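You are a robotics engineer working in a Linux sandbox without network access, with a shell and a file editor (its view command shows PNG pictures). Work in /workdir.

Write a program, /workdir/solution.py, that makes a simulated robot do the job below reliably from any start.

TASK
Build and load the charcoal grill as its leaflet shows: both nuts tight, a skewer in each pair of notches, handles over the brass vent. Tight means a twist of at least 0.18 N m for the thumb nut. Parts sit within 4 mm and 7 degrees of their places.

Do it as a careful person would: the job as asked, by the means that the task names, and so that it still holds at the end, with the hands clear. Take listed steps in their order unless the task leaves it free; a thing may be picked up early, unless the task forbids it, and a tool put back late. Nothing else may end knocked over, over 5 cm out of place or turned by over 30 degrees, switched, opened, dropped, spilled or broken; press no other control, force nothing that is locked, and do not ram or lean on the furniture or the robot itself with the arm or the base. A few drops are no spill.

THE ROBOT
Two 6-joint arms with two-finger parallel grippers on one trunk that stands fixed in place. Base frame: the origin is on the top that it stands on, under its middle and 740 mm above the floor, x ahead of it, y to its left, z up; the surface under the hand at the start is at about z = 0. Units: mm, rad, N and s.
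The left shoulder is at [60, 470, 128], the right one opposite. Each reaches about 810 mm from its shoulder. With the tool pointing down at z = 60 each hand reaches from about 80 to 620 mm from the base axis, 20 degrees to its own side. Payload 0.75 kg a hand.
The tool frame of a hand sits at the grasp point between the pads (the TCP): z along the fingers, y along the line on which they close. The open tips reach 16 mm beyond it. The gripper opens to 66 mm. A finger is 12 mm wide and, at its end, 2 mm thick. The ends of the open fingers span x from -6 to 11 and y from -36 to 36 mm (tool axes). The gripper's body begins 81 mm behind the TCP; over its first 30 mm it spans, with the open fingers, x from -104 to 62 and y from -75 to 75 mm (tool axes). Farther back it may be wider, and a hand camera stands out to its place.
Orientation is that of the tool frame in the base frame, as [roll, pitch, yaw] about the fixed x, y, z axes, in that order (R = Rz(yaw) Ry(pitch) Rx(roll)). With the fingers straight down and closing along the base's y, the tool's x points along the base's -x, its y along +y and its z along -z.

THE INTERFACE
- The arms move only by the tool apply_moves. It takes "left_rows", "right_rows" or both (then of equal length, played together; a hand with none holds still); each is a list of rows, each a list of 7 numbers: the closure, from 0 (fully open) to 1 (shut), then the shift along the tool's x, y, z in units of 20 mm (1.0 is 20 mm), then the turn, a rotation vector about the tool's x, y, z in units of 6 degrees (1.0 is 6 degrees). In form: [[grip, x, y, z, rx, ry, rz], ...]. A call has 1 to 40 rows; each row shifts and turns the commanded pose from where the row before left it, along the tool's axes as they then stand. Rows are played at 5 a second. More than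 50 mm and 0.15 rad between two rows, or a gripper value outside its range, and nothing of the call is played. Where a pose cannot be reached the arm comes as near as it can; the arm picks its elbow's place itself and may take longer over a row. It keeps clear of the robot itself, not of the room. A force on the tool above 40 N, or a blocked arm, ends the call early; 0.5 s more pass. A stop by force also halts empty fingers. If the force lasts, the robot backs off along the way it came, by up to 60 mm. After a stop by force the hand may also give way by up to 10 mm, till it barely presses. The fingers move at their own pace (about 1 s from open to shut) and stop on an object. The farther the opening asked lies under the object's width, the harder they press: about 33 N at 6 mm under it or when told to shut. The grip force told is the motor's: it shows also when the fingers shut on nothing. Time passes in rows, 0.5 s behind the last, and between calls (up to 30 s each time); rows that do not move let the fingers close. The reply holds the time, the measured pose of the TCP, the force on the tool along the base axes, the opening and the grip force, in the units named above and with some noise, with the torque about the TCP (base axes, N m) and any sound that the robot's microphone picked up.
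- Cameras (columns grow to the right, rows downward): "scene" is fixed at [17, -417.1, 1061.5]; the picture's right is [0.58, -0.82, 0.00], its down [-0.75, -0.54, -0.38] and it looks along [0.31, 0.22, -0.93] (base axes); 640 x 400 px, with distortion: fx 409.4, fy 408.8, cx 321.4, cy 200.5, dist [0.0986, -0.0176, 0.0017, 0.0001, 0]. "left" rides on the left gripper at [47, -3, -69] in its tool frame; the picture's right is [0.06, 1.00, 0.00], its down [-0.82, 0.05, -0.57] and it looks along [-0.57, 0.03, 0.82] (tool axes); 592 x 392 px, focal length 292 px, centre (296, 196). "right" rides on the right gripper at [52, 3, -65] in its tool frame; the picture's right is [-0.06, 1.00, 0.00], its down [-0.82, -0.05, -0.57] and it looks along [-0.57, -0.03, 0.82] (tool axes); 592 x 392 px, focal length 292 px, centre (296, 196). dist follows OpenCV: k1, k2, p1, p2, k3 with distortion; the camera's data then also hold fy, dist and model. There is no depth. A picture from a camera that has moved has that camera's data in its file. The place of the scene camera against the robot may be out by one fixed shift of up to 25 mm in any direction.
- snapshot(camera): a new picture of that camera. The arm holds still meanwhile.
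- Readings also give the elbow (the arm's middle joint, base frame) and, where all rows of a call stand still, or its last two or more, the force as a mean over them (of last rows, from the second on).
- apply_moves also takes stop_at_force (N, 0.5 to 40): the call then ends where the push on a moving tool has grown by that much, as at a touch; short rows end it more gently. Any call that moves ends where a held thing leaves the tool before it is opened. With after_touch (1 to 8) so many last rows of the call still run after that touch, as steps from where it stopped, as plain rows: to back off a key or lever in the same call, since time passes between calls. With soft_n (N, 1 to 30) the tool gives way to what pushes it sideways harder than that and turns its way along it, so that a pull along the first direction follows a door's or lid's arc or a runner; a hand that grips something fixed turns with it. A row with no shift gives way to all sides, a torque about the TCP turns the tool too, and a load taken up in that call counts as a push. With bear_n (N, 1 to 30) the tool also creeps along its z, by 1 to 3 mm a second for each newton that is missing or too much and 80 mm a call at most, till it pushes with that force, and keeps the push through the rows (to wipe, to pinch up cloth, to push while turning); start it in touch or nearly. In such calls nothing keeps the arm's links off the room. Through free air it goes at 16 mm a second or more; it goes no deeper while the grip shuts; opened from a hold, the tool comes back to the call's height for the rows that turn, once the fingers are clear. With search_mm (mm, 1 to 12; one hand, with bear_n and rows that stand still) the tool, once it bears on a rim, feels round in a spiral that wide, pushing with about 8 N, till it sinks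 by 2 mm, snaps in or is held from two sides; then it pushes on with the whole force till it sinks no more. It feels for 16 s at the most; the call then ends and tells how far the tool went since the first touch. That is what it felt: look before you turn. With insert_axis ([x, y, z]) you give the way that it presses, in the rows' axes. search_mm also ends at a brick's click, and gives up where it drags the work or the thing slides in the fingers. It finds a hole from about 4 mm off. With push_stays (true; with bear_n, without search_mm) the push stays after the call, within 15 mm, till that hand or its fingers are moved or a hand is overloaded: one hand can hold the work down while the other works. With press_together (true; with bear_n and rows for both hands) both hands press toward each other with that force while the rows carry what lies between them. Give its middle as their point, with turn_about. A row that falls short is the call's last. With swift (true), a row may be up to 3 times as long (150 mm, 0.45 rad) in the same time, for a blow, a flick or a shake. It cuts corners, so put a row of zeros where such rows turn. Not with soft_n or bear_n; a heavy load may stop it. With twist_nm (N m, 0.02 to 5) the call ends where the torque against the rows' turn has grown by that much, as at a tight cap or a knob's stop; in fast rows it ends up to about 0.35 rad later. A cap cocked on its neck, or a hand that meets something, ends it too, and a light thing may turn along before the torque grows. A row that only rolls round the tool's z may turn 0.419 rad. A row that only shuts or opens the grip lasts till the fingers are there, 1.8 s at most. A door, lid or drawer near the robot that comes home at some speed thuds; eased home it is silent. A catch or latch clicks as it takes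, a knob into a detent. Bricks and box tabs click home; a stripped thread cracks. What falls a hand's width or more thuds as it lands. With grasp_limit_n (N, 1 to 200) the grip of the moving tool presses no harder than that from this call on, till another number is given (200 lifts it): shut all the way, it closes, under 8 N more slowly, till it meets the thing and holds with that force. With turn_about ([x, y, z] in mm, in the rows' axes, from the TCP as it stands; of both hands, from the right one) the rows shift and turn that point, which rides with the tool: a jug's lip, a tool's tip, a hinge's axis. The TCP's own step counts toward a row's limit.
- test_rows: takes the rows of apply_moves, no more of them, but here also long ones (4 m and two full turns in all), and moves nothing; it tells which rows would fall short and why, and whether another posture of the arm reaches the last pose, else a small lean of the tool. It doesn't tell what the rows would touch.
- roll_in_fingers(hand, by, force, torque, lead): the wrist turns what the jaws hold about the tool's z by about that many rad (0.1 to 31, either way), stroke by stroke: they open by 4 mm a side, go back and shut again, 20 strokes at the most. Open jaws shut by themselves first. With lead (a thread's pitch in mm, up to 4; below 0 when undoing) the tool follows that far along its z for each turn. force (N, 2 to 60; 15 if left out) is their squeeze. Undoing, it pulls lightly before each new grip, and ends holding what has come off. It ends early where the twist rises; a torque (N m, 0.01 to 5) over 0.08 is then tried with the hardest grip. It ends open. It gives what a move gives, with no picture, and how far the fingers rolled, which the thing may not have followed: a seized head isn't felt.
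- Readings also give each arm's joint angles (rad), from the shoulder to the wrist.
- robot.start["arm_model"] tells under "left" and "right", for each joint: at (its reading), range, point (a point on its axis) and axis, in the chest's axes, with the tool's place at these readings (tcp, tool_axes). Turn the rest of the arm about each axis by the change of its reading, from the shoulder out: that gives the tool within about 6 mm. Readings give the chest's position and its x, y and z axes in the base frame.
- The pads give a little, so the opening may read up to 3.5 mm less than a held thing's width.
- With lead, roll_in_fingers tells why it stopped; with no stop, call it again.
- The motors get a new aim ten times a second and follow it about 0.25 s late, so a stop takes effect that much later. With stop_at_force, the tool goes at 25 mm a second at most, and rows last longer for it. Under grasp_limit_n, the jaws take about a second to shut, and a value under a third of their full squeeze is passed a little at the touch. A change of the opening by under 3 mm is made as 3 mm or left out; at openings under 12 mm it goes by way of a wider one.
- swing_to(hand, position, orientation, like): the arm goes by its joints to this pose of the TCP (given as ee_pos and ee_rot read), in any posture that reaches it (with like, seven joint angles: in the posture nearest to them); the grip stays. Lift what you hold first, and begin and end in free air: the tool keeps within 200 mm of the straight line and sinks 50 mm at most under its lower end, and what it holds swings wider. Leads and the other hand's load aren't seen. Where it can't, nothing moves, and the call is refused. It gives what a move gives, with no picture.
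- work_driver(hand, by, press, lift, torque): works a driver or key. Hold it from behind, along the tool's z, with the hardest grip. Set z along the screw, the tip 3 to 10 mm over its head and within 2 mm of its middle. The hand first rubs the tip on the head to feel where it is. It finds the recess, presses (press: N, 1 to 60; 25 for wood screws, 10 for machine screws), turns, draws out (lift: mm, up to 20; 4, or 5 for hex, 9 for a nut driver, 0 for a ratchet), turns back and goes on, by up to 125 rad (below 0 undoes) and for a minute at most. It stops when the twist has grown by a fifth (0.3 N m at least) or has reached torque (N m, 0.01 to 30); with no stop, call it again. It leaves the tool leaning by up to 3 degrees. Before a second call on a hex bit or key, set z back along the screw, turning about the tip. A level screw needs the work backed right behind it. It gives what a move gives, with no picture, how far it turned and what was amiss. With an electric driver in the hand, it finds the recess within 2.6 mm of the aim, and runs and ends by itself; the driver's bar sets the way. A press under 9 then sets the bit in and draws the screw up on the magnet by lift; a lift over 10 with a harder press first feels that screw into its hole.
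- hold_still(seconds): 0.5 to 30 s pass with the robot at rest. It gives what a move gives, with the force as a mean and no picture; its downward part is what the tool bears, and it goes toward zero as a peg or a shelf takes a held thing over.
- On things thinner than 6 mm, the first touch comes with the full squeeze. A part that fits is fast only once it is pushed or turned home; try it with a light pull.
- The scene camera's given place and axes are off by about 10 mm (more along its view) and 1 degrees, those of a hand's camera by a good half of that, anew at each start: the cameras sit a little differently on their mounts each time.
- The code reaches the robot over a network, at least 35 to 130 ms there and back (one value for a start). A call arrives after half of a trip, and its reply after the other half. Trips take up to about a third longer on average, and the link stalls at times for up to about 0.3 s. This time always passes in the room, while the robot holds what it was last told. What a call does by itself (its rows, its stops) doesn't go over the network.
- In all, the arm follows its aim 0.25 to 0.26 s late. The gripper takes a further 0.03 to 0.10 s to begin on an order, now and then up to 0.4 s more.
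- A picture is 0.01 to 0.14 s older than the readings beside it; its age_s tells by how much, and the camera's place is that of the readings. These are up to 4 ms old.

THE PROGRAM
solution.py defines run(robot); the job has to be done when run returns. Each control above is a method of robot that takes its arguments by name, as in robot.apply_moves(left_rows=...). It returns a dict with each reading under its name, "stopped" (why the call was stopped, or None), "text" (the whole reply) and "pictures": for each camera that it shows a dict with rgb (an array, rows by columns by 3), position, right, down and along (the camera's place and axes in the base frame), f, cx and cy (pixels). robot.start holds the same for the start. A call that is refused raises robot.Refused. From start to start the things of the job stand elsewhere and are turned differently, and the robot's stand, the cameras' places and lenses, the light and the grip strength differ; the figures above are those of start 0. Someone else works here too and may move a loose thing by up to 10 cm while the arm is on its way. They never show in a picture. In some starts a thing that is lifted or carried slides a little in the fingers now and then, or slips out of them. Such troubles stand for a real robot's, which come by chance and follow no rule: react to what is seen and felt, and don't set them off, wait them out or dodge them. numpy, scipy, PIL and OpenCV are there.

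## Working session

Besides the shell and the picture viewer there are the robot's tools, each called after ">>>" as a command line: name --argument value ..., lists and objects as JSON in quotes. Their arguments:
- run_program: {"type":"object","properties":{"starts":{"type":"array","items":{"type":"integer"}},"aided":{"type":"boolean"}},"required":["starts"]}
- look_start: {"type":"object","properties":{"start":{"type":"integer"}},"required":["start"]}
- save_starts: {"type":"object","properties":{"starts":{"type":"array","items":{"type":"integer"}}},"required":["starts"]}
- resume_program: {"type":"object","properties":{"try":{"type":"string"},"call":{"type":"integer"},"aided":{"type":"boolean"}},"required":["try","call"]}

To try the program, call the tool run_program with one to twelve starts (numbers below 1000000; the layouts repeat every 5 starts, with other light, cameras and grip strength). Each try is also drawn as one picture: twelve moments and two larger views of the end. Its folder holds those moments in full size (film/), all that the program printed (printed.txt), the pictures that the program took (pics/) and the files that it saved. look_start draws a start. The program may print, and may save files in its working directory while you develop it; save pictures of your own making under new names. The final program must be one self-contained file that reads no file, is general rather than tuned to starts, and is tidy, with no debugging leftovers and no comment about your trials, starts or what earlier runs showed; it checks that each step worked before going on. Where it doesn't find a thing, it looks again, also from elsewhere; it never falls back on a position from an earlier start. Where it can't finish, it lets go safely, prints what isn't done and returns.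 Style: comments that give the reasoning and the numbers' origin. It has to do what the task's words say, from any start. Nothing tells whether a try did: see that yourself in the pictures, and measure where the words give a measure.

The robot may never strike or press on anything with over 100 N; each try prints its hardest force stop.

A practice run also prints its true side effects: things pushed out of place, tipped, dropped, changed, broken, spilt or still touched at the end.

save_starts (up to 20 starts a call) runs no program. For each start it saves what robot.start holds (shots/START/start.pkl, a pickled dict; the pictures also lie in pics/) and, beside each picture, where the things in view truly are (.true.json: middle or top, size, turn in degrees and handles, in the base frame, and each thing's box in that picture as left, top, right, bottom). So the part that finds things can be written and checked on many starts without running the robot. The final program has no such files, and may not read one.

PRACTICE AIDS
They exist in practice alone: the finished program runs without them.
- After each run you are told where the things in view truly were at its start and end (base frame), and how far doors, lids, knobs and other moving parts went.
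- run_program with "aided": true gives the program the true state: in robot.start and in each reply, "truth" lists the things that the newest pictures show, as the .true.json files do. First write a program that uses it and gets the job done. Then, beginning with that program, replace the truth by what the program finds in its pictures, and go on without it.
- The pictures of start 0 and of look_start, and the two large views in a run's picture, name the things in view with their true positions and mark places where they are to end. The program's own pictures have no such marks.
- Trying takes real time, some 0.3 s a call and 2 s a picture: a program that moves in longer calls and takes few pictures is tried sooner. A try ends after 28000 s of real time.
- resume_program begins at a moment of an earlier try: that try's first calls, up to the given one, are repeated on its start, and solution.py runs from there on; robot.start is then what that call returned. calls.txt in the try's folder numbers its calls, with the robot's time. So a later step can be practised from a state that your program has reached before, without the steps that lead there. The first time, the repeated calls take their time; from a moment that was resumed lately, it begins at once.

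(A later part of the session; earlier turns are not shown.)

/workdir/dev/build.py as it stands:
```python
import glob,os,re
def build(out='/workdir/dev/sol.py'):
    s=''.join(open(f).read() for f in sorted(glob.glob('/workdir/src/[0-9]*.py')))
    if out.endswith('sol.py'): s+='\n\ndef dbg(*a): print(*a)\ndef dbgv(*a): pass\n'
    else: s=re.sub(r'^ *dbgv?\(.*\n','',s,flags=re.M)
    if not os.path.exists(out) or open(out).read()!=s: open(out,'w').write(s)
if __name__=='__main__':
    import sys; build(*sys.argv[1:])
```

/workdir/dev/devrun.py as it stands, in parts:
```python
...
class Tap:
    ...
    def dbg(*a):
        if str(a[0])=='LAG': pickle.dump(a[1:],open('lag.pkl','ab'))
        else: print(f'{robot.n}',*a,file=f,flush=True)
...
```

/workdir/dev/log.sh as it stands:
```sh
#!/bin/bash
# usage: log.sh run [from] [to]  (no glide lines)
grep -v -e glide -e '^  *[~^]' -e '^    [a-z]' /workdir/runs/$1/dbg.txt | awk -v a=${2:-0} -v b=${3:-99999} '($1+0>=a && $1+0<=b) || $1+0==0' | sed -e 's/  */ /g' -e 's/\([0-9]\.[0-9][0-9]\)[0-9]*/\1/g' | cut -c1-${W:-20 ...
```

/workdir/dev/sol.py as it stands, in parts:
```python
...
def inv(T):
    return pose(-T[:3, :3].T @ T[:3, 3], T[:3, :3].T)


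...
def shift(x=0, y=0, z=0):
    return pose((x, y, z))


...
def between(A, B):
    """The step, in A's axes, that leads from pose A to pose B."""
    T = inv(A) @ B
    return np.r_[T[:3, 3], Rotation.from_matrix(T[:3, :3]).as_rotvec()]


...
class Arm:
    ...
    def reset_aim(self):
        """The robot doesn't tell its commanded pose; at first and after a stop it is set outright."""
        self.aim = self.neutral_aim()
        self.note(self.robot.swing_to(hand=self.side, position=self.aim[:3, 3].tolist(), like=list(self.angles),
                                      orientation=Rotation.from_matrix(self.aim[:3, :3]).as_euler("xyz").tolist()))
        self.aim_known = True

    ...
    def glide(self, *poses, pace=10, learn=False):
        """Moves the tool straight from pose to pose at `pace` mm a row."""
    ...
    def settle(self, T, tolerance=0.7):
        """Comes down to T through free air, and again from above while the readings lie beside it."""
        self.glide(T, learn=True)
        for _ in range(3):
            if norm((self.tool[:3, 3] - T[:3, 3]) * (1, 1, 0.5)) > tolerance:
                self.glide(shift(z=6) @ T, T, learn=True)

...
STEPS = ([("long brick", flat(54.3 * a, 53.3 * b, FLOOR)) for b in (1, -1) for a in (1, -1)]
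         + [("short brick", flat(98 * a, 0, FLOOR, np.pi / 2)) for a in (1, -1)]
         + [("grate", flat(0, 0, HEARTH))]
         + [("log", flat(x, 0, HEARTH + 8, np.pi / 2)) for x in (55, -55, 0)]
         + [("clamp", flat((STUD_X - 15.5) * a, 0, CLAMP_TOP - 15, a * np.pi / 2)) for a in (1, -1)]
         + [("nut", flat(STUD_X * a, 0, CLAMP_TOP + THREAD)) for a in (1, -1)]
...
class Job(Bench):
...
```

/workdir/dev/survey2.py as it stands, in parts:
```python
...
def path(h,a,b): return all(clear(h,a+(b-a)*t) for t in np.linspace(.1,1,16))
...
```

```bash
cd /workdir && cat > solution.py <<'EOF'
import sys; sys.path.insert(0,'/workdir/dev')
from devrun import run
EOF
echo "035_start26 11" > dev/resume.txt
cat > dev/patch.py <<'EOF'
from h import *
old=Job.let_go
def tr(arm,name='brick clamp'):
    arm.robot.snapshot(camera='right')
    return [(t['centre'],t['tilt']) for t in arm.robot.truth if t['name']==name and t['centre'][1]>-150]
def let_go(self,arm,opening):
    if arm is self.left: return old(self,arm,opening)
    sol.dbg('before release',tr(arm))
    goal=self.case.T@STEPS[11][1]
    for x,y in((0,1.5),(0,-1.5),(1.5,0),(-1.5,0),(0,2.5),(0,-2.5),(2.5,0),(0,3.5),(0,-3.5)):
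        arm.glide(goal@shift(0,0,22)@inv(arm.hold));arm.reset_aim()
        arm.settle(goal@shift(x,y,15)@inv(arm.hold));o=[]
        for z in(12,9,6,3,0):
            arm.glide(goal@shift(x,y,z)@inv(arm.hold));d=between(goal,arm.held.T)[:3];o.append(str(d))
            if d[2]-z>5: break
        sol.dbg('off',x,y,*o,arm.opening,tr(arm))
    raise Exception('end')
Job.let_go=let_go
EOF
```

```text
(no output)
```

>>> resume_program --try "035_start26" --call 522 --aided true

```text
start 26: the program ran to its end; ended at 1150 s after 77 calls; force stops 0; side effects: grill case is still touched; grill clamp1 is still touched; picture: runs/038_start26/film.png
truly, at the start (base frame, mm): grill case middle [286.0, -145.0, 53.0], turned -78.0 degrees; long firebrick middle [182.0, 18.0, 39.0], turned 6.0 degrees; long firebrick middle [187.0, 81.0, 39.0], turned -29.0 degrees; long firebrick middle [460.0, 85.0, 39.0], turned -5.0 degrees; long firebrick middle [365.0, 133.0, 39.0], turned 1.0 degrees; short firebrick middle [159.0, 186.0, 39.0], turned 18.0 degrees; short firebrick middle [437.0, 221.0, 39.0], turned -21.0 degrees; fire grate middle [527.0, -399.0, 9.0], turned -82.0 degrees; charcoal log middle [496.0, 6.0, 13.0], turned 5.0 degrees; charcoal log middle [504.0, -94.0, 13.0], turned 5.0 degrees; charcoal log middle [515.0, -245.0, 13.0], turned 20.0 degrees; brick clamp middle [172.0, 288.0, 14.0], turned -65.0 degrees; brick clamp middle [382.0, 326.0, 14.0], turned -87.0 degrees; skewer rest middle [401.0, -82.0, 10.0], turned -79.0 degrees; skewer rest middle [458.0, -57.0, 10.0], turned -88.0 degrees; tuna skewer middle [350.0, -379.0, 15.0], turned -85.0 degrees
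truly, at the end (base frame, mm): grill case middle [284.0, -146.0, 53.0], turned -77.0 degrees; long firebrick middle [347.0, -188.0, 55.0], turned 103.0 degrees; long firebrick middle [325.0, -84.0, 55.0], turned -77.0 degrees; long firebrick middle [221.0, -106.0, 55.0], turned -77.0 degrees; long firebrick middle [244.0, -211.0, 55.0], turned 103.0 degrees; short firebrick middle [263.0, -51.0, 55.0], turned -167.0 degrees; fire grate middle [284.0, -146.0, 49.0], turned -77.0 degrees; charcoal log middle [285.0, -145.0, 60.0], turned 102.0 degrees; charcoal log middle [272.0, -93.0, 60.0], turned -77.0 degrees; charcoal log middle [296.0, -199.0, 60.0], turned -77.0 degrees; brick clamp middle [308.0, -253.0, 96.0], turned -77.0 degrees; brick clamp middle [256.0, -28.0, 108.0], turned 101.0 degrees; skewer rest middle [401.0, -82.0, 10.0], turned -79.0 degrees; skewer rest middle [458.0, -57.0, 10.0], turned -88.0 degrees; tuna skewer middle [350.0, -379.0, 15.0], turned -85.0 degrees; tuna skewer middle [354.0, -424.0, 15.0], turned -85.0 degrees
```

```bash
cd /workdir; dev/log.sh 038_start26 540 | head -30
```

```text
541 check clamp [ 0.9 -0.4 0. 0. -0. 0. ] [('clamp', 0.96, 114)]
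545 gripped clamp 52.8
547 hold clamp [ 0.6 -0.6 1.4 0.1 0.2 0.2] 0.99 94 52.8
549 hold clamp [-0.3 0.2 0.3 0. -0.1 -0.2] 0.89 94 52.8
549 sight [-0.5 -0. -0. 0. -0. -0.1] 1.0 1
551 hold clamp [ 0. 0.1 -0.3 -0.1 0.1 0.1] 0.97 94 52.8
554 led in [-0.2 0. 13.2 0. 0. -0. ]
556 lowered 0.55 [ 0.5 -0.4 0.6 0. 0. 0. ]
557 before release [([264.0, -38.0, 96.0], 0)]
569 TRUTH differs clamp [264. -35. 112.] yaw 102.0 tilt 38 16
569 off 0 1.5 [-0.2 0.6 11.7] [-1.2 -0.5 11.1] [-2. -1.3 9.7] [-1.6 -0.8 6.4] [-1.3 -2.4 0.1] 40.2 [([264.0, -35.0, 112.0], 38)]
581 TRUTH differs clamp [260. -35. 114.] yaw 102.0 tilt 40 15
581 off 0 -1.5 [ 1.5 -2.1 4.2] [ 1.5 -2.1 4.2] [ 1.4 -2.1 4.2] [ 1.4 -2.1 4.2] [ 1.3 -2.1 4.1] 39.9 [([260.0, -35.0, 114.0], 40)]
593 off 1.5 0 [ 3.8 -1.9 7.3] [ 3.8 -1.8 7.3] [ 3.8 -1.8 7.3] [ 3.7 -1.9 7.2] [ 3.6 -2. 7.1] 39.9 [([258.0, -36.0, 114.0], 41)]
596 !! apply_moves ['stopped in row 3 (right hand): the held thing left the tool; the commanded pose is now the measured one']
596 TROUBLE the right arm was stopped: stopped in row 3 (right hand): the held thing left the tool; the commanded pose is now the measured one
599 Traceback (most recent call last):
 File "/workdir/dev/devrun.py", line 64, in run
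 File "/workdir/dev/sol.py", line 1415, in install
 File "/workdir/dev/sol.py", line 1397, in put_in
 File "/workdir/dev/patch.py", line 12, in let_go
 File "/workdir/dev/sol.py", line 882, in settle
 File "/workdir/dev/sol.py", line 835, in play
sol.Trouble: the right arm was stopped: stopped in row 3 (right hand): the held thing left the tool; the commanded pose is now the measured one
```

```bash
cd /workdir && wc -l src/*.py && cat src/10_geo.py src/20_parts.py src/30_kin.py
```

```text
  139 src/10_geo.py
   94 src/20_parts.py
   97 src/30_kin.py
  228 src/40_view.py
  182 src/50_find.py
  166 src/60_arm.py
  329 src/70_bench.py
  235 src/80_job.py
 1470 total
import collections
import functools
import itertools
import re

import cv2
import numpy as np
from scipy.spatial import ConvexHull
from scipy.spatial.transform import Rotation

DEG = np.pi / 180
norm = np.linalg.norm


# ---------------------------------------------------------------- geometry
# A pose is a 4 x 4 matrix in mm. A step is a shift and a rotation vector.

def pose(p=(0, 0, 0), R=np.eye(3)):
    T = np.eye(4)
    T[:3, 3], T[:3, :3] = p, R
    return T


def inv(T):
    return pose(-T[:3, :3].T @ T[:3, 3], T[:3, :3].T)


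def carry(T, points):
    return np.asarray(points, float) @ T[:3, :3].T + T[:3, 3]


def shift(x=0, y=0, z=0):
    return pose((x, y, z))


def turn(x=0, y=0, z=0):
    return pose(R=cv2.Rodrigues(np.array([x, y, z], float))[0])


def flat(x, y, z=0, yaw=0):
    return shift(x, y, z) @ turn(z=yaw)


def step(d):
    return shift(*d[:3]) @ turn(*d[3:])


def between(A, B):
    """The step, in A's axes, that leads from pose A to pose B."""
    T = inv(A) @ B
    return np.r_[T[:3, 3], Rotation.from_matrix(T[:3, :3]).as_rotvec()]


def yaw_of(T):
    return np.arctan2(T[1, 0], T[0, 0])


def unit(v):
    return v / (norm(v, axis=-1, keepdims=True) + 1e-12)


def box(x0, x1, y0, y1, z0, z1):
    return np.array(list(itertools.product((x0, x1), (y0, y1), (z0, z1))), float)


def loft(*layers):
    """Corners of a solid through level rectangles (x0, x1, y0, y1, z)."""
    return np.vstack([box(*layer, layer[4])[::2] for layer in layers])


def lathe(x, y, *rings, sides=16):
    """Corners of an upright round solid through rings (radius, z)."""
    angles = np.arange(sides) * 2 * np.pi / sides
    return np.array([[x + r * np.cos(a), y + r * np.sin(a), z] for r, z in rings for a in angles])


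class Shape:
    """A union of convex solids, with points sampled along its true edges."""

    def __init__(self, solids, spacing=3.0, crease=37 * DEG):
        self.solids = solids
        self.planes, self.spheres, samples = [], [], []
        for k, corners in enumerate(solids):
            hull = ConvexHull(corners)
            faces = hull.equations
            self.planes.append(np.unique(faces.round(5), axis=0))
            self.spheres.append(self.sphere(corners))
            for a, neighbours in enumerate(hull.neighbors):
                for j, b in enumerate(neighbours):
                    if b < a or faces[a, :3] @ faces[b, :3] > 0.9999:
                        continue
                    p, q = corners[np.delete(hull.simplices[a], j)]
                    n = max(1, round(norm(q - p) / spacing))
                    samples += [[*(p + (q - p) * t), *unit(q - p), *faces[a, :3], *faces[b, :3], k]
                                for t in (np.arange(n) + 0.5) / n]
        samples = np.array(samples)
        points, _, left, right, owner = np.split(samples, [3, 6, 9, 12], axis=1)
        # An edge is false where another solid covers it or continues one of its faces.
        for k, planes in enumerate(self.planes):
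            for probe in (points + 0.3 * left - 0.1 * right, points + 0.3 * right - 0.1 * left):
                covered = (probe @ planes[:, :3].T + planes[:, 3] < 0.02).all(1)
                owner[covered & (owner[:, 0] != k)] = -1
        self.points, self.along, self.left, self.right, _ = np.split(
            samples[owner[:, 0] >= 0], [3, 6, 9, 12], axis=1)
        # Facets of a round surface show only where they form its outline.
        self.smooth = (self.left * self.right).sum(1) > np.cos(crease)
        self.corners = np.vstack(solids)
        self.low, self.high = self.corners.min(0), self.corners.max(0)
        self.centre, self.radius = self.sphere(self.corners)

    @staticmethod
    def sphere(corners):
        centre = (corners.min(0) + corners.max(0)) / 2
        return centre, norm(corners - centre, axis=1).max()

    def hides(self, eye, points, margin):
        """Which of the points (own frame) lie behind the shape, grown by margin."""
        length = norm(points - eye, axis=1)
        rays = (points - eye) / length[:, None]

        def near(centre, radius):
            t = rays @ (centre - eye)
            return (norm(centre - eye) ** 2 - t * t < (radius + margin) ** 2) & (t - radius < length)

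        hidden = np.zeros(len(points), bool)
        if near(self.centre, self.radius).any():
            for planes, sphere in zip(self.planes, self.spheres):
                i = np.nonzero(near(*sphere) & ~hidden)[0]
                if len(i):
                    slope = rays[i] @ planes[:, :3].T + 1e-12
                    t = -(planes[:, :3] @ eye + planes[:, 3] - margin) / slope
                    enter = np.where(slope < 0, t, 0).max(1)
                    leave = np.where(slope > 0, t, 1e9).min(1)
                    hidden[i] = (enter < leave - 0.1) & (enter < length[i] - 0.6 - 3 * max(margin, 0))
        return hidden

    def distance(self, points):
        """A lower bound on each point's distance from the shape; below 0 inside."""
        return np.min([(points @ p[:, :3].T + p[:, 3]).max(1) for p in self.planes], axis=0)


# ---------------------------------------------------------------- the kit
# Sizes are those of the kit's parts, in mm. Each part's frame lies under its middle.

def case_solids():
    solids = [box(-110.5, 110.5, -65.5, 65.5, 11, FLOOR),
              loft((-87.7, 87.7, -42.7, 42.7, FLOOR), (-87.7, 87.7, -42.7, 42.7, HEARTH - 2.2),
                   (-86.2, 86.2, -41.2, 41.2, HEARTH))]
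    for s in (-1, 1):
        solids += [loft(*[(-110.5, 110.5, s * 65.5, s * y, z) for y, z in ((62.5, 11), (62.5, RIM - 2), (63.8, RIM))]),
                   loft(*[(s * 110.5, s * x, -65.5, 65.5, z) for x, z in ((107.5, 11), (107.5, RIM - 2), (108.8, RIM))]),
                   box(s * 110.5, s * 136, -13.6, 13.6, 11, 20),
                   lathe(s * STUD_X, 0, (6.05, 20), (6.05, BRICK_TOP)),
                   lathe(s * STUD_X, 0, (2.5, BRICK_TOP), (2.5, STUD_TOP), sides=12)]
    return solids


def grate_solids():
    solids = []
    for s in (-1, 1):
        solids += [box(-86.5, 86.5, s * 34, s * 41.5, 0, 8), box(s * 79, s * 86.5, -34, 34, 0, 8)]
        solids += [box(s * x - 1.75, s * x + 1.75, -34, 34, 0, 18) for x in (17.5, 37.5, 72.5)]
        solids += [box(s * x - 2.75, s * x + 2.75, -34, 34, 0, 8) for x in (5.5, 27.5, 49.5, 60.5)]
    return solids


def log_solids():
    section = ((15, 13), (-15, 13), (7.5, 0), (-7.5, 0), (7.5, 26), (-7.5, 26))
    return [np.array([[x, y, z] for x in (-34.7, 34.7) for y, z in section])]


def clamp_solids():
    """Length along x; the hole lies toward -y and the pins toward +y."""
    solids = [box(-66.3, 66.3, -27.5, 27.5, 12, 15)]
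    for s in (-1, 1):
        solids += [box(s * 63.3, s * 66.3, -27.5, 27.5, 0, 12),
                   lathe(s * PIN_Y, 15.5, (2.5, 15), (2.5, 25.5), (1.7, 27), sides=12)]
    return solids


def rest_solids():
    solids = [box(-88, 88, -7, 7, 0, 12)]
    solids += [box(s * 88, s * 104, t * 3.4, t * 7, 0, 12) for s in (-1, 1) for t in (-1, 1)]
    gaps = (-90, *NOTCHES, 90)
    return solids + [loft((a + 3, b - 3, -3, 3, 12), (a + 8, b - 8, -3, 3, 20)) for a, b in zip(gaps, gaps[1:])]


def skewer_solids():
    """The frame lies under the middle cube; the handle points toward -x."""
    def rod(radius, x0, x1):
        return lathe(0, 10.5, (radius, x0), (radius, x1), sides=12)[:, [2, 0, 1]]

    return ([box(x - 8.75, x + 8.75, -10.6, 10.6, 0.5, 20.5) for x in (-28.5, 0, 28.5)]
            + [rod(8.7, -20, 20), rod(2, -69, 69), box(-99, -69, -4.1, 4.1, 8.7, 12.3)])


FLOOR, HEARTH, RIM, BRICK_TOP, CLAMP_TOP, STUD_TOP = 16.5, 40.5, 62.5, 94.5, 97.3, 107
STUD_X, PIN_Y, NOTCHES = 125, 54, (-63, -21, 21, 63)
PITCH, THREAD = 1.0, 6.7  # a nut goes down 1 mm a turn, and this far from where it first bites
TWIST = 0.23  # N m: safely over the 0.18 asked for, and under the 0.28 at which the pads slip on a nut
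SHAPES = {
    "case": Shape(case_solids(), 4),
    "long brick": Shape([box(-53, 53, -9, 9, 0, 78)]),
    "short brick": Shape([box(-43, 43, -9, 9, 0, 78)]),
    "grate": Shape(grate_solids(), 5),
    "log": Shape(log_solids(), crease=70 * DEG),
    "clamp": Shape(clamp_solids()),
    "nut": Shape([lathe(0, 0, (12.8, 0), (12.8, 13), (10.2, 16), sides=32)]),
    "rest": Shape(rest_solids()),
    "skewer": Shape(skewer_solids()),
    # An A3 sheet that leans back by 30 degrees; its frame lies at the middle of its foot.
    "leaflet": Shape([carry(turn(y=30 * DEG), box(0, 2, -210, 210, 0, 297))], 6),
    # The hand cameras see only a wall's foot; higher up, room is left for a window sill.
    "wall": Shape([box(0, 200, -900, 900, -100, 900), box(-60, 0, -900, 900, 370, 900)], 500),
    "clutter": Shape([box(0, 900, -900, 900, -200, 0)], 500),
    "mast": Shape([lathe(0, 0, (55, 0), (55, 60), sides=8), lathe(0, 0, (30, 60), (30, 900), sides=8)], 30),
    "arm stand": Shape([lathe(0, 0, (105, 0), (105, 25), (70, 80), (70, 170))], 30),
}

# How a part is taken: where the fingertips go in its frame, the tool's turns about the vertical
# in degrees, the part's width between the fingers, the openings to come with, and, for a tight
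# spot, how far the grip may slide along the part (mm) and lean across it (degrees).
Part = collections.namedtuple("Part", "mass tips turns width openings slide lean squeeze", defaults=[200])
PARTS = {
    "long brick": Part(0.15, (0, 0, 54), (0, 180), 18, (44, 30), 30, 6),
    "short brick": Part(0.12, (0, 0, 54), (0, 180), 18, (44, 30), 24, 6),
    "grate": Part(0.15, (0, 0, 10), (90, 270), 38.5, (52,), 20, 6),
    "log": Part(0.03, (0, 0, 8), (0, 180), 30, (50, 40), 20, 12),
    "clamp": Part(0.08, (0, 0, 4), (0, 180), 55, (66,), 40, 6),
    "nut": Part(0.03, (0, 0, 3), range(0, 360, 30), 25.6, (46, 34), 0, 0),
    "rest": Part(0.08, (0, 0, 2.5), (0, 180), 14, (34, 22), 76, 24),
    "skewer": Part(0.03, (-80, 0, 5), (0,), 8, (22,), 0, 24, 10),  # the full squeeze can break its handle
}


# ---------------------------------------------------------------- arm geometry
# Six joints: waist, shoulder, elbow, forearm roll, wrist pitch, wrist roll. The link
# lengths are those of the robot's arm model. Poses here are relative to the shoulder.

UPPER_ARM, FOREARM, HAND = np.array([60.0, 0, 300]), 300.0, 200.0
DOWN = turn(y=np.pi)


def links(q):
    """The frames of upper arm, forearm, forearm roll, wrist and tool."""
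    upper = turn(z=q[0]) @ turn(y=q[1])
    fore = upper @ shift(*UPPER_ARM) @ turn(y=q[2])
    roll = fore @ turn(z=q[3])
    wrist = roll @ shift(z=FOREARM) @ turn(y=q[4])
    return upper, fore, roll, wrist, wrist @ shift(z=HAND) @ turn(z=q[5])


def joints(T):
    """Joint angles of a tool pose, with the elbow up; out of reach the arm is stretched."""
    wrist = T[:3, 3] - HAND * T[:3, 2]
    a, b, d = norm(UPPER_ARM), FOREARM, norm(wrist)
    kink = np.arctan2(UPPER_ARM[0], UPPER_ARM[2])
    waist = np.arctan2(wrist[1], wrist[0])
    shoulder = (np.arctan2(norm(wrist[:2]), wrist[2]) - kink
                - np.arccos(np.clip((a * a + d * d - b * b) / (2 * a * d), -1, 1)))
    elbow = np.pi + kink - np.arccos(np.clip((a * a + b * b - d * d) / (2 * a * b), -1, 1))
    M = inv(turn(z=waist) @ turn(y=shoulder + elbow)) @ T
    return np.array([waist, shoulder, elbow, np.arctan2(M[1, 2], M[0, 2]),
                     np.arccos(np.clip(M[2, 2], -1, 1)), np.arctan2(M[2, 1], -M[2, 0])])


def weight_torques(q, load=0.0):
    """Gravity's torque on each joint in N m, from rough link masses and a load in kg."""
    upper, fore, roll, wrist, tool = links(q)
    masses = [(0.79, carry(upper, 0.68 * UPPER_ARM)), (0.33, carry(fore, (0, 0, 120))),
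              (0.41, carry(roll, (0, 0, 240))), (0.12, carry(wrist, (0, 0, 45))),
              (0.62, carry(tool, (-20, 0, -110))), (load, tool[:3, 3])]
    torques = np.zeros(6)
    for j, (frame, column) in enumerate(((upper, 1), (fore, 1), (roll, 2), (wrist, 1), (tool, 2))):
        lever = sum(kg * (centre - frame[:3, 3]) for kg, centre in masses[j:])
        torques[j + 1] = 0.00981 * (lever[0] * frame[1, column] - lever[1] * frame[0, column])
    return torques


class Calibration:
    """Maps an arm's readings to where its tool and camera truly are.

    The unknowns are six joint zeros, the stand's pose, the camera's pose on its mount and
    how far each joint bends per N m. SPREAD is their size before anything is seen, after
    the tolerances stated for the robot.
    """

    SPREAD = np.r_[[0.04] * 6, [6] * 3, [0.008] * 3, [5] * 3, [0.012] * 3, [0.004] * 6]

    def __init__(self, shoulder, mount):
        self.shoulder, self.mount = shoulder, mount
        self.errors = np.zeros(len(self.SPREAD))

    def read_joints(self, reading):
        return joints(inv(self.shoulder) @ reading)

    def read_pose(self, q):
        return self.shoulder @ links(q)[-1]

    def bend(self, q, errors):
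        return errors[:6] + errors[18:24] * weight_torques(q)

    def tool(self, q, change=0):
        errors = self.errors + change
        return self.shoulder @ step(errors[6:12]) @ links(q + self.bend(q, errors))[-1]

    def camera_in_tool(self, change=0):
        return self.mount @ step((self.errors + change)[12:18])

    def camera(self, q, change=0):
        return self.tool(q, change) @ self.camera_in_tool(change)

    def camera_slopes(self, q):
        """The camera's step per unit of each unknown."""
        here = self.camera(q)
        changes = np.diag(self.SPREAD * 0.01)
        return np.array([between(here, self.camera(q, c)) / c.sum() for c in changes]).T

    def joints_for(self, T):
        """The joint readings at which the tool truly has pose T."""
        q = joints(inv(self.shoulder @ step(self.errors[6:12])) @ T)
        return q - self.bend(q - self.bend(q, self.errors), self.errors)


def finger_solids(opening):
    """Both fingers in the tool frame: a tapering blade on a round root."""
    blade = np.vstack([box(-1.5, 8.5, 0, 1.5, 16, 16)[::2],
                       [[-23, 4.5, -60], [29, 4.5, -60], [24.5, 33.5, -60], [-23, 33.5, -60]]])
    root = box(0, 26, 11, 45, -75, -44)
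    return [(solid + (0, opening / 2, 0)) * (1, s, 1) for solid in (blade, root) for s in (-1, 1)]
```

```bash
cd /workdir && cat src/40_view.py src/50_find.py
```

```text
# ---------------------------------------------------------------- measuring in pictures

FIXED = np.array([1e-3] * 3 + [1e-6] * 3)
RESTING = np.array([20, 20, 0.02, 2e-4, 2e-4, 0.3])  # free to slide and turn on its support
ROUGHLY = np.array([20, 20, 2, 0.002, 0.002, 0.3])  # likewise, with the support's height in doubt


class Body:
    """One thing of the kit and where it is believed to be."""

    def __init__(self, kind, T):
        self.kind, self.shape, self.T = kind, SHAPES[kind], T


class View:
    """A hand camera's picture with the camera's pose T."""

    def __init__(self, picture, calibration):
        self.rgb, self.f = np.asarray(picture["rgb"]), picture["f"]
        self.centre = np.array([picture["cx"] - 0.5, picture["cy"]])  # in array indices
        self.calibration = calibration
        self.q = calibration.read_joints(self.stated_pose(picture) @ inv(calibration.mount))
        self.T = calibration.camera(self.q)
        self.image = cv2.GaussianBlur(self.rgb.astype(np.float32), (0, 0), 0.7)
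        self.mask = np.zeros(self.rgb.shape[:2], np.uint8)

    @staticmethod
    def stated_pose(picture):
        u, _, vt = np.linalg.svd(np.c_[picture["right"], picture["down"], picture["along"]])
        return pose(picture["position"], u @ vt)

    def pixels(self, seen):
        return seen[..., :2] / np.maximum(seen[..., 2:], 1) * self.f + self.centre

    def project(self, points):
        return self.pixels(carry(inv(self.T), points))

    def clear(self, uv, border=3, mask=None):
        """Which pixels lie in the picture and are not masked."""
        mask = self.mask if mask is None else mask
        ok = ((uv > border) & (uv < np.array(mask.shape[::-1]) - 1 - border)).all(-1)
        column, row = uv[ok].round().astype(int).T
        ok[ok] = mask[row, column] == 0
        return ok

    def silhouette(self, solids, T, grow):
        mask = np.zeros_like(self.mask)
        for corners in solids:
            seen = carry(inv(self.T) @ T, corners)
            ahead, behind = seen[seen[:, 2] > 5], seen[seen[:, 2] <= 5]
            if len(ahead):
                cuts = [a + (b - a) * (a[2] - 5) / (a[2] - b[2]) for a in ahead for b in behind]
                outline = self.pixels(np.vstack([ahead, *cuts])).round().astype(np.int32)
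                cv2.fillConvexPoly(mask, cv2.convexHull(outline), 1)
        return cv2.dilate(mask, np.ones((2 * grow + 1,) * 2, np.uint8))

    def visible(self, body, scene):
        """Indices of the body's edge points that this picture should show."""
        shape, eye = body.shape, carry(inv(body.T), self.T[:3, 3])
        rays = unit(shape.points - eye)
        left, right = (rays * shape.left).sum(1) < 0, (rays * shape.right).sum(1) < 0
        seen = carry(inv(self.T) @ body.T, shape.points)
        i = np.nonzero(np.where(shape.smooth, left != right, left | right) & (seen[:, 2] > 25)
                       & (np.abs((rays * shape.along).sum(1)) < 0.97) & self.clear(self.pixels(seen)))[0]
        if len(i):
            i = i[~shape.hides(eye, shape.points[i], -0.05)]
        for other in scene:
            if len(i) and other is not body:
                back = inv(other.T)
                i = i[~other.shape.hides(carry(back, self.T[:3, 3]), carry(back @ body.T, shape.points[i]), 0.3)]
        return i


class Edges:
    """What a picture shows across a body's expected edges, to `reach` pixels either side."""

    def __init__(self, view, body, index, reach):
        self.reach, self.index = reach, index
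        M = inv(view.T) @ body.T
        points = body.shape.points[index]
        seen = carry(M, points)
        uv = view.pixels(seen)
        along = unit(view.pixels(carry(M, points + 0.2 * body.shape.along[index])) - uv)
        across = np.c_[-along[:, 1], along[:, 0]]

        # Contrast in half-pixel steps, averaged over three lines side by side.
        line = uv[:, None] + 0.5 * np.arange(-2 * reach - 1, 2 * reach + 2)[:, None] * across[:, None]
        colour = sum(cv2.remap(view.image, (line + k * along[:, None]).astype(np.float32), None,
                               cv2.INTER_LINEAR, borderMode=cv2.BORDER_REPLICATE) for k in (-1.5, 0, 1.5)) / 3
        change = norm(colour[:, 2:] - colour[:, :-2], axis=2) * view.clear(line[:, 1:-1], 1)
        # Dividing by the root of the brightness evens out dark and bright parts.
        self.contrast = 4.6 * change / np.sqrt(colour[:, 1:-1].mean(2) + 6)

        # Peaks above the grain, placed to a fraction of a pixel by a parabola.
        a, b, c = change[:, :-2], change[:, 1:-1], change[:, 2:]
        peak = (b >= a) & (b > c) & (a > 0) & (c > 0) & (self.contrast[:, 1:-1] > 2.5)
        place = np.arange(1, 4 * reach) + 0.5 * (a - c) / np.minimum(a - 2 * b + c, -1e-6)
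        self.offsets = np.where(peak, place / 2 - reach, 0)
        self.strength = peak * np.minimum(self.contrast[:, 1:-1] / 15, 1)

        # How far each point moves across its edge per step of the body or of the camera.
        slope = np.c_[across, -(across * seen[:, :2]).sum(1) / seen[:, 2]] * view.f / seen[:, 2:]
        self.by_camera = -np.c_[slope, np.cross(seen, slope)]
        slope = slope @ M[:3, :3]
        self.by_body = np.c_[slope, np.cross(points, slope)]

    def match(self, expected, width):
        """Each point's best peak near the expected offset, and a weight for it."""
        weights = self.strength / (1 + ((self.offsets.T - expected).T / width) ** 2) ** 2
        rows, best = np.arange(len(weights)), weights.argmax(1)
        return self.offsets[rows, best], weights[rows, best]


COARSE_TO_FINE = ((7, 3.0), (4, 1.5), (3, 0.7))  # search reach and match width in pixels
WIDE_SEARCH = ((16, 8.0), *COARSE_TO_FINE)
STEADY = np.array([0.3] * 3 + [0.001] * 3)  # what a calibrated camera pose may still be off by


def fit(views, scene, free, landmarks=(), calibrations=(), slack=STEADY, stages=COARSE_TO_FINE):
    """Adjusts poses till the bodies' edges lie on those in the pictures.

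    `free` maps a body to how far it may be off, in its own axes. Landmarks stay put and
    steady the cameras, each of which may differ by `slack` from its calibrated pose. The
    calibrations given are refined along with the bodies.
    """
    spreads = [*free.values(), *[c.SPREAD for c in calibrations]]
    ends = np.cumsum([0] + [len(s) for s in spreads])
    slot = {item: slice(a, b) for item, a, b in zip([*free, *calibrations], ends, ends[1:])}
    stiffness = 1 / np.concatenate([[], *spreads]) ** 2
    anchors = {item: item.T for item in [*free, *views]}
    shown = [[(b, view.visible(b, scene)) for b in [*free, *landmarks]] for view in views]
    for reach, width in stages:
        drift = np.concatenate([[], *[between(anchors[b], b.T) for b in free], *[c.errors for c in calibrations]])
        terms = []
        for view, bodies in zip(views, shown):
            # Each view's unknowns are the shared ones followed by its own camera step.
            tie = np.c_[np.zeros((6, ends[-1])), np.eye(6)]
            if view.calibration in calibrations:
                tie[:, slot[view.calibration]] = -view.calibration.camera_slopes(view.q)
                anchors[view] = view.calibration.camera(view.q)
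            terms.append((tie / slack[:, None], between(view.T, anchors[view]) / slack,
                          [(b, Edges(view, b, i, reach)) for b, i in bodies if len(i)]))
        shared, own = np.zeros(ends[-1]), np.zeros((len(views), 6))
        for _ in range(5):
            H, g, blocks = np.diag(stiffness), -stiffness * drift, []
            for (tie, gap, seen), camera_step in zip(terms, own):
                A, b = tie.T @ tie, tie.T @ gap
                for body, edges in seen:
                    columns, J = np.arange(ends[-1], ends[-1] + 6), edges.by_camera
                    if body in free:
                        columns, J = np.r_[slot[body], columns], np.c_[edges.by_body, J]
                    offsets, weights = edges.match(J @ np.r_[shared, camera_step][columns], width)
                    A[np.ix_(columns, columns)] += J.T * weights @ J
                    b[columns] += J.T @ (weights * offsets)
                block = np.linalg.solve(A[-6:, -6:], np.c_[A[-6:, :-6], b[-6:]])
                H += A[:-6, :-6] - A[:-6, -6:] @ block[:, :-1]
                g += b[:-6] - A[:-6, -6:] @ block[:, -1]
                blocks.append(block)
            shared = np.linalg.solve(H, g)
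            own = [block[:, -1] - block[:, :-1] @ shared for block in blocks]
        for view, camera_step in zip(views, own):
            view.T = view.T @ step(camera_step)
        for body in free:
            body.T = body.T @ step(shared[slot[body]])
        for calibration in calibrations:
            calibration.errors = calibration.errors + shared[slot[calibration]]


def support(views, scene, body):
    """The share of the body's expected edges that the pictures show, and how many points were expected.

    A thing that has moved lengthwise still fits along most of its length, so the worst
    sixth of it makes up half of the result.
    """
    found, place = [], []
    for view in views:
        index = view.visible(body, scene)
        if len(index):
            found.extend(Edges(view, body, index, 3).match(0, 1.5)[1] > 0.17)
            place.extend(body.shape.points[index, 0])
    if not found:
        return 0.0, 0
    share, sixths = np.mean(found), np.linspace(body.shape.low[0], body.shape.high[0], 7)
    hits, expected = (np.histogram(place, sixths, weights=w)[0] for w in (np.array(found, float), None))
    return (share + ((hits + 10 * share) / (expected + 10)).min()) / 2, len(found)


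def calibrate_by_features(views, calibrations):
    """A first calibration that needs no known thing: rays to matching spots must meet."""
    sift, features = cv2.SIFT_create(500, contrastThreshold=0.02), []
    for view in views:
        spots, codes = sift.detectAndCompute(cv2.convertScaleAbs(16 * np.sqrt(view.image.mean(2))), 1 - view.mask)
        if len(spots) > 1:
            uv = np.array([s.pt for s in spots])
            rays = unit(np.c_[(uv - view.centre) / view.f, np.ones(len(uv))])
            features.append((views.index(view), rays, np.sqrt(codes / codes.sum(1, keepdims=True))))
    pairs = []
    for (a, rays_a, codes_a), (b, rays_b, codes_b) in itertools.combinations(features, 2):
        unlike = 1 - codes_a @ codes_b.T
        best, ranked = unlike.argmin(1), np.partition(unlike, 1, axis=1)
        good = (ranked[:, 0] < 0.55 * ranked[:, 1]) & (unlike.argmin(0)[best] == np.arange(len(best)))
        pairs += [[a, b, *rays_a[k], *rays_b[best[k]]] for k in np.nonzero(good)[0]]
    pairs = np.array(pairs).reshape(-1, 8)
    first, second = pairs[:, :2].astype(int).T

    def misses(errors):
        change = dict(zip(calibrations, errors.reshape(len(calibrations), -1)))
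        T = np.array([v.calibration.camera(v.q, change[v.calibration]) for v in views])
        ray_a = np.einsum("nij,nj->ni", T[first, :3, :3], pairs[:, 2:5])
        ray_b = np.einsum("nij,nj->ni", T[second, :3, :3], pairs[:, 5:8])
        baseline = T[second, :3, 3] - T[first, :3, 3]
        plane_a, plane_b = np.cross(baseline, ray_a), np.cross(baseline, ray_b)
        return views[0].f * (plane_a * ray_b).sum(1) / np.sqrt((plane_a ** 2 + plane_b ** 2).sum(1) + 1e-9)

    spread = np.tile(Calibration.SPREAD, len(calibrations))
    x = np.zeros(len(spread))
    for width in (30, 20, 10, 5, 3, 2, 1.5, 1, 1, 1):
        miss = misses(x * spread)
        if width in (30, 5, 1.5):
            J = np.array([(misses((x + 0.01 * d) * spread) - miss) / 0.01 for d in np.eye(len(x))]).T
        weights = 1 / (width + miss ** 2 / width) ** 2
        x -= np.linalg.solve(J.T * weights @ J + np.eye(len(x)), J.T @ (weights * miss) + x)
    for calibration, change in zip(calibrations, (x * spread).reshape(len(calibrations), -1)):
        calibration.errors = calibration.errors + change
    for view in views:
        view.T = view.calibration.camera(view.q)


# ---------------------------------------------------------------- finding things

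def tints(rgb):
    """Sorts colours by their red and blue against green, which light and shade hardly change."""
    level = np.log(rgb + 4.0)
    red, blue = level[..., 0] - level[..., 1], level[..., 2] - level[..., 1]
    green = (red < -0.11) & (blue < -0.04) & (red + blue < -0.24)
    warm = (red > 0) & (red - blue > 0.2)
    return {"green": green, "grey": ~green & (red - blue < 0.3), "clay": warm | (rgb.min(-1) > 170),
            "brass": (blue < -0.45) & (red > 0) & (red < 0.45), "red": (red > 0.4) & (blue > -0.25)}


TINT = {"long brick": "clay", "short brick": "clay", "nut": "brass", "skewer": "red"}  # all else is grey


class Survey:
    """Pictures laid onto level planes: an edge agrees in all of them only at its own height."""

    CELL, BINS, LEVEL = 1.5, 12, 3.0  # mm per cell, directions of an edge, mm between planes

    def __init__(self, views, known, area):
        self.views, self.origin = views, np.array(area[::2], float)
        self.size = tuple(int(n) for n in (area[1::2] - self.origin) / self.CELL)
        self.open = [1 - np.max([v.mask] + [v.silhouette(b.shape.solids, b.T, 2) for b in known], axis=0)
                     for v in views]
        self.edge_maps, self.tint_maps = {}, {}

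    def laid(self, z):
        """Yields each view's window on the plane, its colours there and where they count."""
        cells = np.array([[self.CELL, 0, self.origin[0]], [0, self.CELL, self.origin[1]], [0, 0, z], [0, 0, 1]])
        for view, unmasked in zip(self.views, self.open):
            # Rays flatter than 35 degrees are too coarse to be of use.
            foot, radius = (view.T[:2, 3] - self.origin) / self.CELL, 1.4 * (view.T[2, 3] - z) / self.CELL
            lens = np.array([[view.f, 0, view.centre[0]], [0, view.f, view.centre[1]], [0, 0, 1]])
            H, flags = lens @ inv(view.T)[:3] @ cells, cv2.WARP_INVERSE_MAP
            valid = cv2.warpPerspective(unmasked, H, self.size, flags=flags)
            valid &= cv2.circle(np.zeros_like(valid), (int(foot[0]), int(foot[1])), max(0, int(radius)), 1, -1)
            valid = cv2.erode(valid, np.ones((5, 5), np.uint8))
            x, y, w, h = cv2.boundingRect(valid)
            if min(w, h) > 8:
                window, H = np.s_[y:y + h, x:x + w], H @ [[1, 0, x], [0, 1, y], [0, 0, 1]]
                yield window, cv2.warpPerspective(view.image, H, (w, h), flags=flags | cv2.INTER_LINEAR), valid[window]

    def edges(self, z):
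        """For each direction, the share of the views that show such an edge at height z."""
        if z not in self.edge_maps:
            total = np.zeros((self.BINS + 1, *self.size[::-1]), np.float32)
            for window, colours, valid in self.laid(z):
                root = np.sqrt(colours + 6)
                dx, dy = cv2.Sobel(root, -1, 1, 0), cv2.Sobel(root, -1, 0, 1)
                cos, sin = (cv2.transform(m, np.ones((1, 3))) for m in (dx * dx - dy * dy, 2 * dx * dy))
                power = cv2.magnitude(cos, sin) + 1e-6
                strength = np.clip(np.sqrt(power) / 4 - 0.25, 0, 1) * valid
                for k, angle in enumerate(np.arange(self.BINS) * 2 * np.pi / self.BINS):
                    aligned = cv2.addWeighted(cos, -np.cos(angle), sin, -np.sin(angle), 0) / power
                    total[k][window] += np.clip(5 * aligned - 3.6, 0, 1) * strength
                total[-1][window] += valid
            self.edge_maps[z] = (255 * total[:-1] / (total[-1] + 0.7)).astype(np.uint8)
        return self.edge_maps[z]

    def tint(self, name, z):
        """The share of the views that show this tint at height z."""
        if (name, z) not in self.tint_maps:
            total = np.zeros((2, *self.size[::-1]), np.float32)
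            for window, colours, valid in self.laid(z):
                total[0][window] += tints(colours)[name] * valid
                total[1][window] += valid
            self.tint_maps[name, z] = (255 * total[0] / (total[1] + 0.1)).astype(np.uint8)
        return self.tint_maps[name, z]

    def gather(self, maps, points):
        """For each cell, the mean of the maps at these offsets from it."""
        total, (w, h) = np.zeros(self.size[::-1], np.uint16), self.size
        for values, (x, y) in zip(maps, (points[:, :2] / self.CELL).round().astype(int)):
            if abs(x) < w and abs(y) < h:
                total[max(0, -y):h - max(0, y), max(0, -x):w - max(0, x)] += \
                    values[max(0, y):h + min(0, y), max(0, x):w + min(0, x)]
        return total.astype(np.float32) / (255 * len(points))

    def candidates(self, kind, lie, count):
        """The likeliest poses of a thing that lies in this way, with their scores."""
        shape, up = SHAPES[kind], lie[2, :3]
        points, along = carry(lie, shape.points), shape.along @ lie[:3, :3].T
        left, right = shape.left @ up > 0.01, shape.right @ up > 0.01
        outline = ((left != right) & (np.abs(along[:, 2]) < 0.1)
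                   & ~shape.hides(1e4 * up, shape.points, -0.05))
        levels = (points[:, 2] / self.LEVEL).round() * self.LEVEL
        outline &= (levels[:, None] == levels[outline]).mean(1) > 0.12
        outline = np.nonzero(outline)[0]
        outline = outline[np.linspace(0, len(outline) - 1, 60).astype(int)]
        ring = np.array([(x, y, 0) for x in (-1, -0.5, 0, 0.5, 1) for y in (-1, 0, 1) if 1 in (abs(x), abs(y))])
        ring *= points.max(0) + 8

        best, yaws = np.zeros((2, *self.size[::-1]), np.float32)
        for yaw in np.arange(0, np.pi * (2 if kind == "skewer" else 1), 2.5 / shape.radius):
            bins = ((np.arctan2(along[:, 1], along[:, 0]) + yaw) / np.pi * self.BINS).round().astype(int)
            score = self.gather([self.edges(levels[i])[bins[i] % self.BINS] for i in outline],
                                carry(turn(z=yaw), points[outline]))
            if kind != "skewer":  # those lie on a tray; all else has the green table round it
                score *= 0.5 + 0.5 * self.gather([self.tint("green", 0)] * len(ring), carry(turn(z=yaw), ring))
            yaws[score > best] = yaw
            best = np.maximum(best, score)
        best *= 0.3 + 0.7 / 255 * cv2.blur(self.tint(TINT.get(kind, "grey"), levels[outline].max()), (7, 7))
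        found = []
        for _ in range(count):
            _, score, _, (x, y) = cv2.minMaxLoc(best)
            found.append((score, flat(*self.origin + self.CELL * np.array([x, y]), 0, yaws[y, x]) @ lie))
            cv2.circle(best, (x, y), 12, 0, -1)
        return found

    def leaflet(self):
        """The leaflet's pose, from the notch that it cuts out of the table's green."""
        green, y = self.tint("green", 0), np.linspace(-204, 204, 24)
        inside = np.array([(4, v) for v in y] + [(x, s * 204) for x in (10, 20, 30, 40) for s in (-1, 1)])
        outside = np.array([(-4, v) for v in y] + [(x, s * 218) for x in (0, 5, 10, 15) for s in (-1, 1)])
        options = []
        for yaw in np.arange(-20, 20, 0.8) * DEG:
            R = turn(z=yaw)[:2, :2]
            contrast = self.gather([green] * 32, outside @ R.T) - self.gather([green] * 32, inside @ R.T)
            _, score, _, cell = cv2.minMaxLoc(contrast)
            options.append((score, *self.origin + self.CELL * np.array(cell), 0, yaw))
        score, *place = max(options)
        return [Body("leaflet", flat(*place))] if score > 0.4 else []

    def walls(self):
        """A wall may stand wherever the table is seen to end, ahead and on the right."""
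        green = cv2.morphologyEx((self.tint("green", 0) > 128).astype(np.uint8), cv2.MORPH_OPEN, np.ones((7, 7)))
        rim = cv2.convexHull(cv2.findNonZero(green))[:, 0] * self.CELL + self.origin
        middle, walls = (rim.min(0) + rim.max(0)) / 2, []
        for side in (0, -90):
            reach, yaw = min((((rim - middle) @ turn(z=yaw)[:2, 0]).max(), yaw)
                             for yaw in (side + np.arange(-8, 8, 0.25)) * DEG)
            walls.append(Body("wall", flat(*middle, 0, yaw) @ shift(x=reach)))
        return walls


def colours(views, scene, body, points):
    """The colours that the views show at these points of the body, where nothing hides them."""
    found, points = [], carry(body.T, points)
    for view in views:
        uv = view.project(points)
        shown = view.clear(uv) & (carry(inv(view.T), points)[:, 2] > 25)
        for other in {body, *scene}:
            shown &= ~other.shape.hides(carry(inv(other.T), view.T[:3, 3]), carry(inv(other.T), points), -0.05)
        found.extend(view.image[tuple(uv[shown].round().astype(int).T[::-1])])
    return np.array(found).reshape(-1, 3)


def gap(shape, T, body):
    """A lower bound on the distance between a shape at pose T and a body, up to 30 mm."""
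    least, M = 30.0, inv(body.T) @ T
    centre = carry(M, shape.centre)
    if norm(centre - centre.clip(body.shape.low, body.shape.high)) < shape.radius + least:
        for points, other in ((carry(M, shape.points), body.shape), (carry(inv(M), body.shape.points), shape)):
            near = points[((points > other.low - 30) & (points < other.high + 30)).all(1)]
            if len(near):
                least = min(least, other.distance(near).min())
    return least


# Tall and telling things come first, so that they are masked while the others are sought.
SEARCH_ORDER = ("case", "long brick", "short brick", "nut", "skewer", "clamp", "rest", "grate", "log")


def discover(views, scene, wanted, area):
    """Bodies for as many of the wanted kinds as the views show in the area."""
    known = list(scene)
    for kind in [k for k in SEARCH_ORDER if k in wanted]:
        count, options = wanted.count(kind), []
        for score, T in Survey(views, known, area).candidates(kind, shift(z=5 * (kind == "skewer")), count + 4):
            body = Body(kind, T)
            if score > 0.15 and all(gap(body.shape, T, other) > -3 for other in known):
                fit(views, known, {body: ROUGHLY}, slack=FIXED)
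                options.append((support(views, known, body)[0], score, body))
        dbg(kind, [(round(float(a), 2), round(b, 2)) for a, b, c in options])
        for share, score, body in sorted(options, key=lambda o: -o[0] ** 2 * o[1]):
            if count and share > 0.6 and all(gap(body.shape, body.T, other) > -3 for other in known):
                known.append(body)
                count -= 1
    return known[len(scene):]
```

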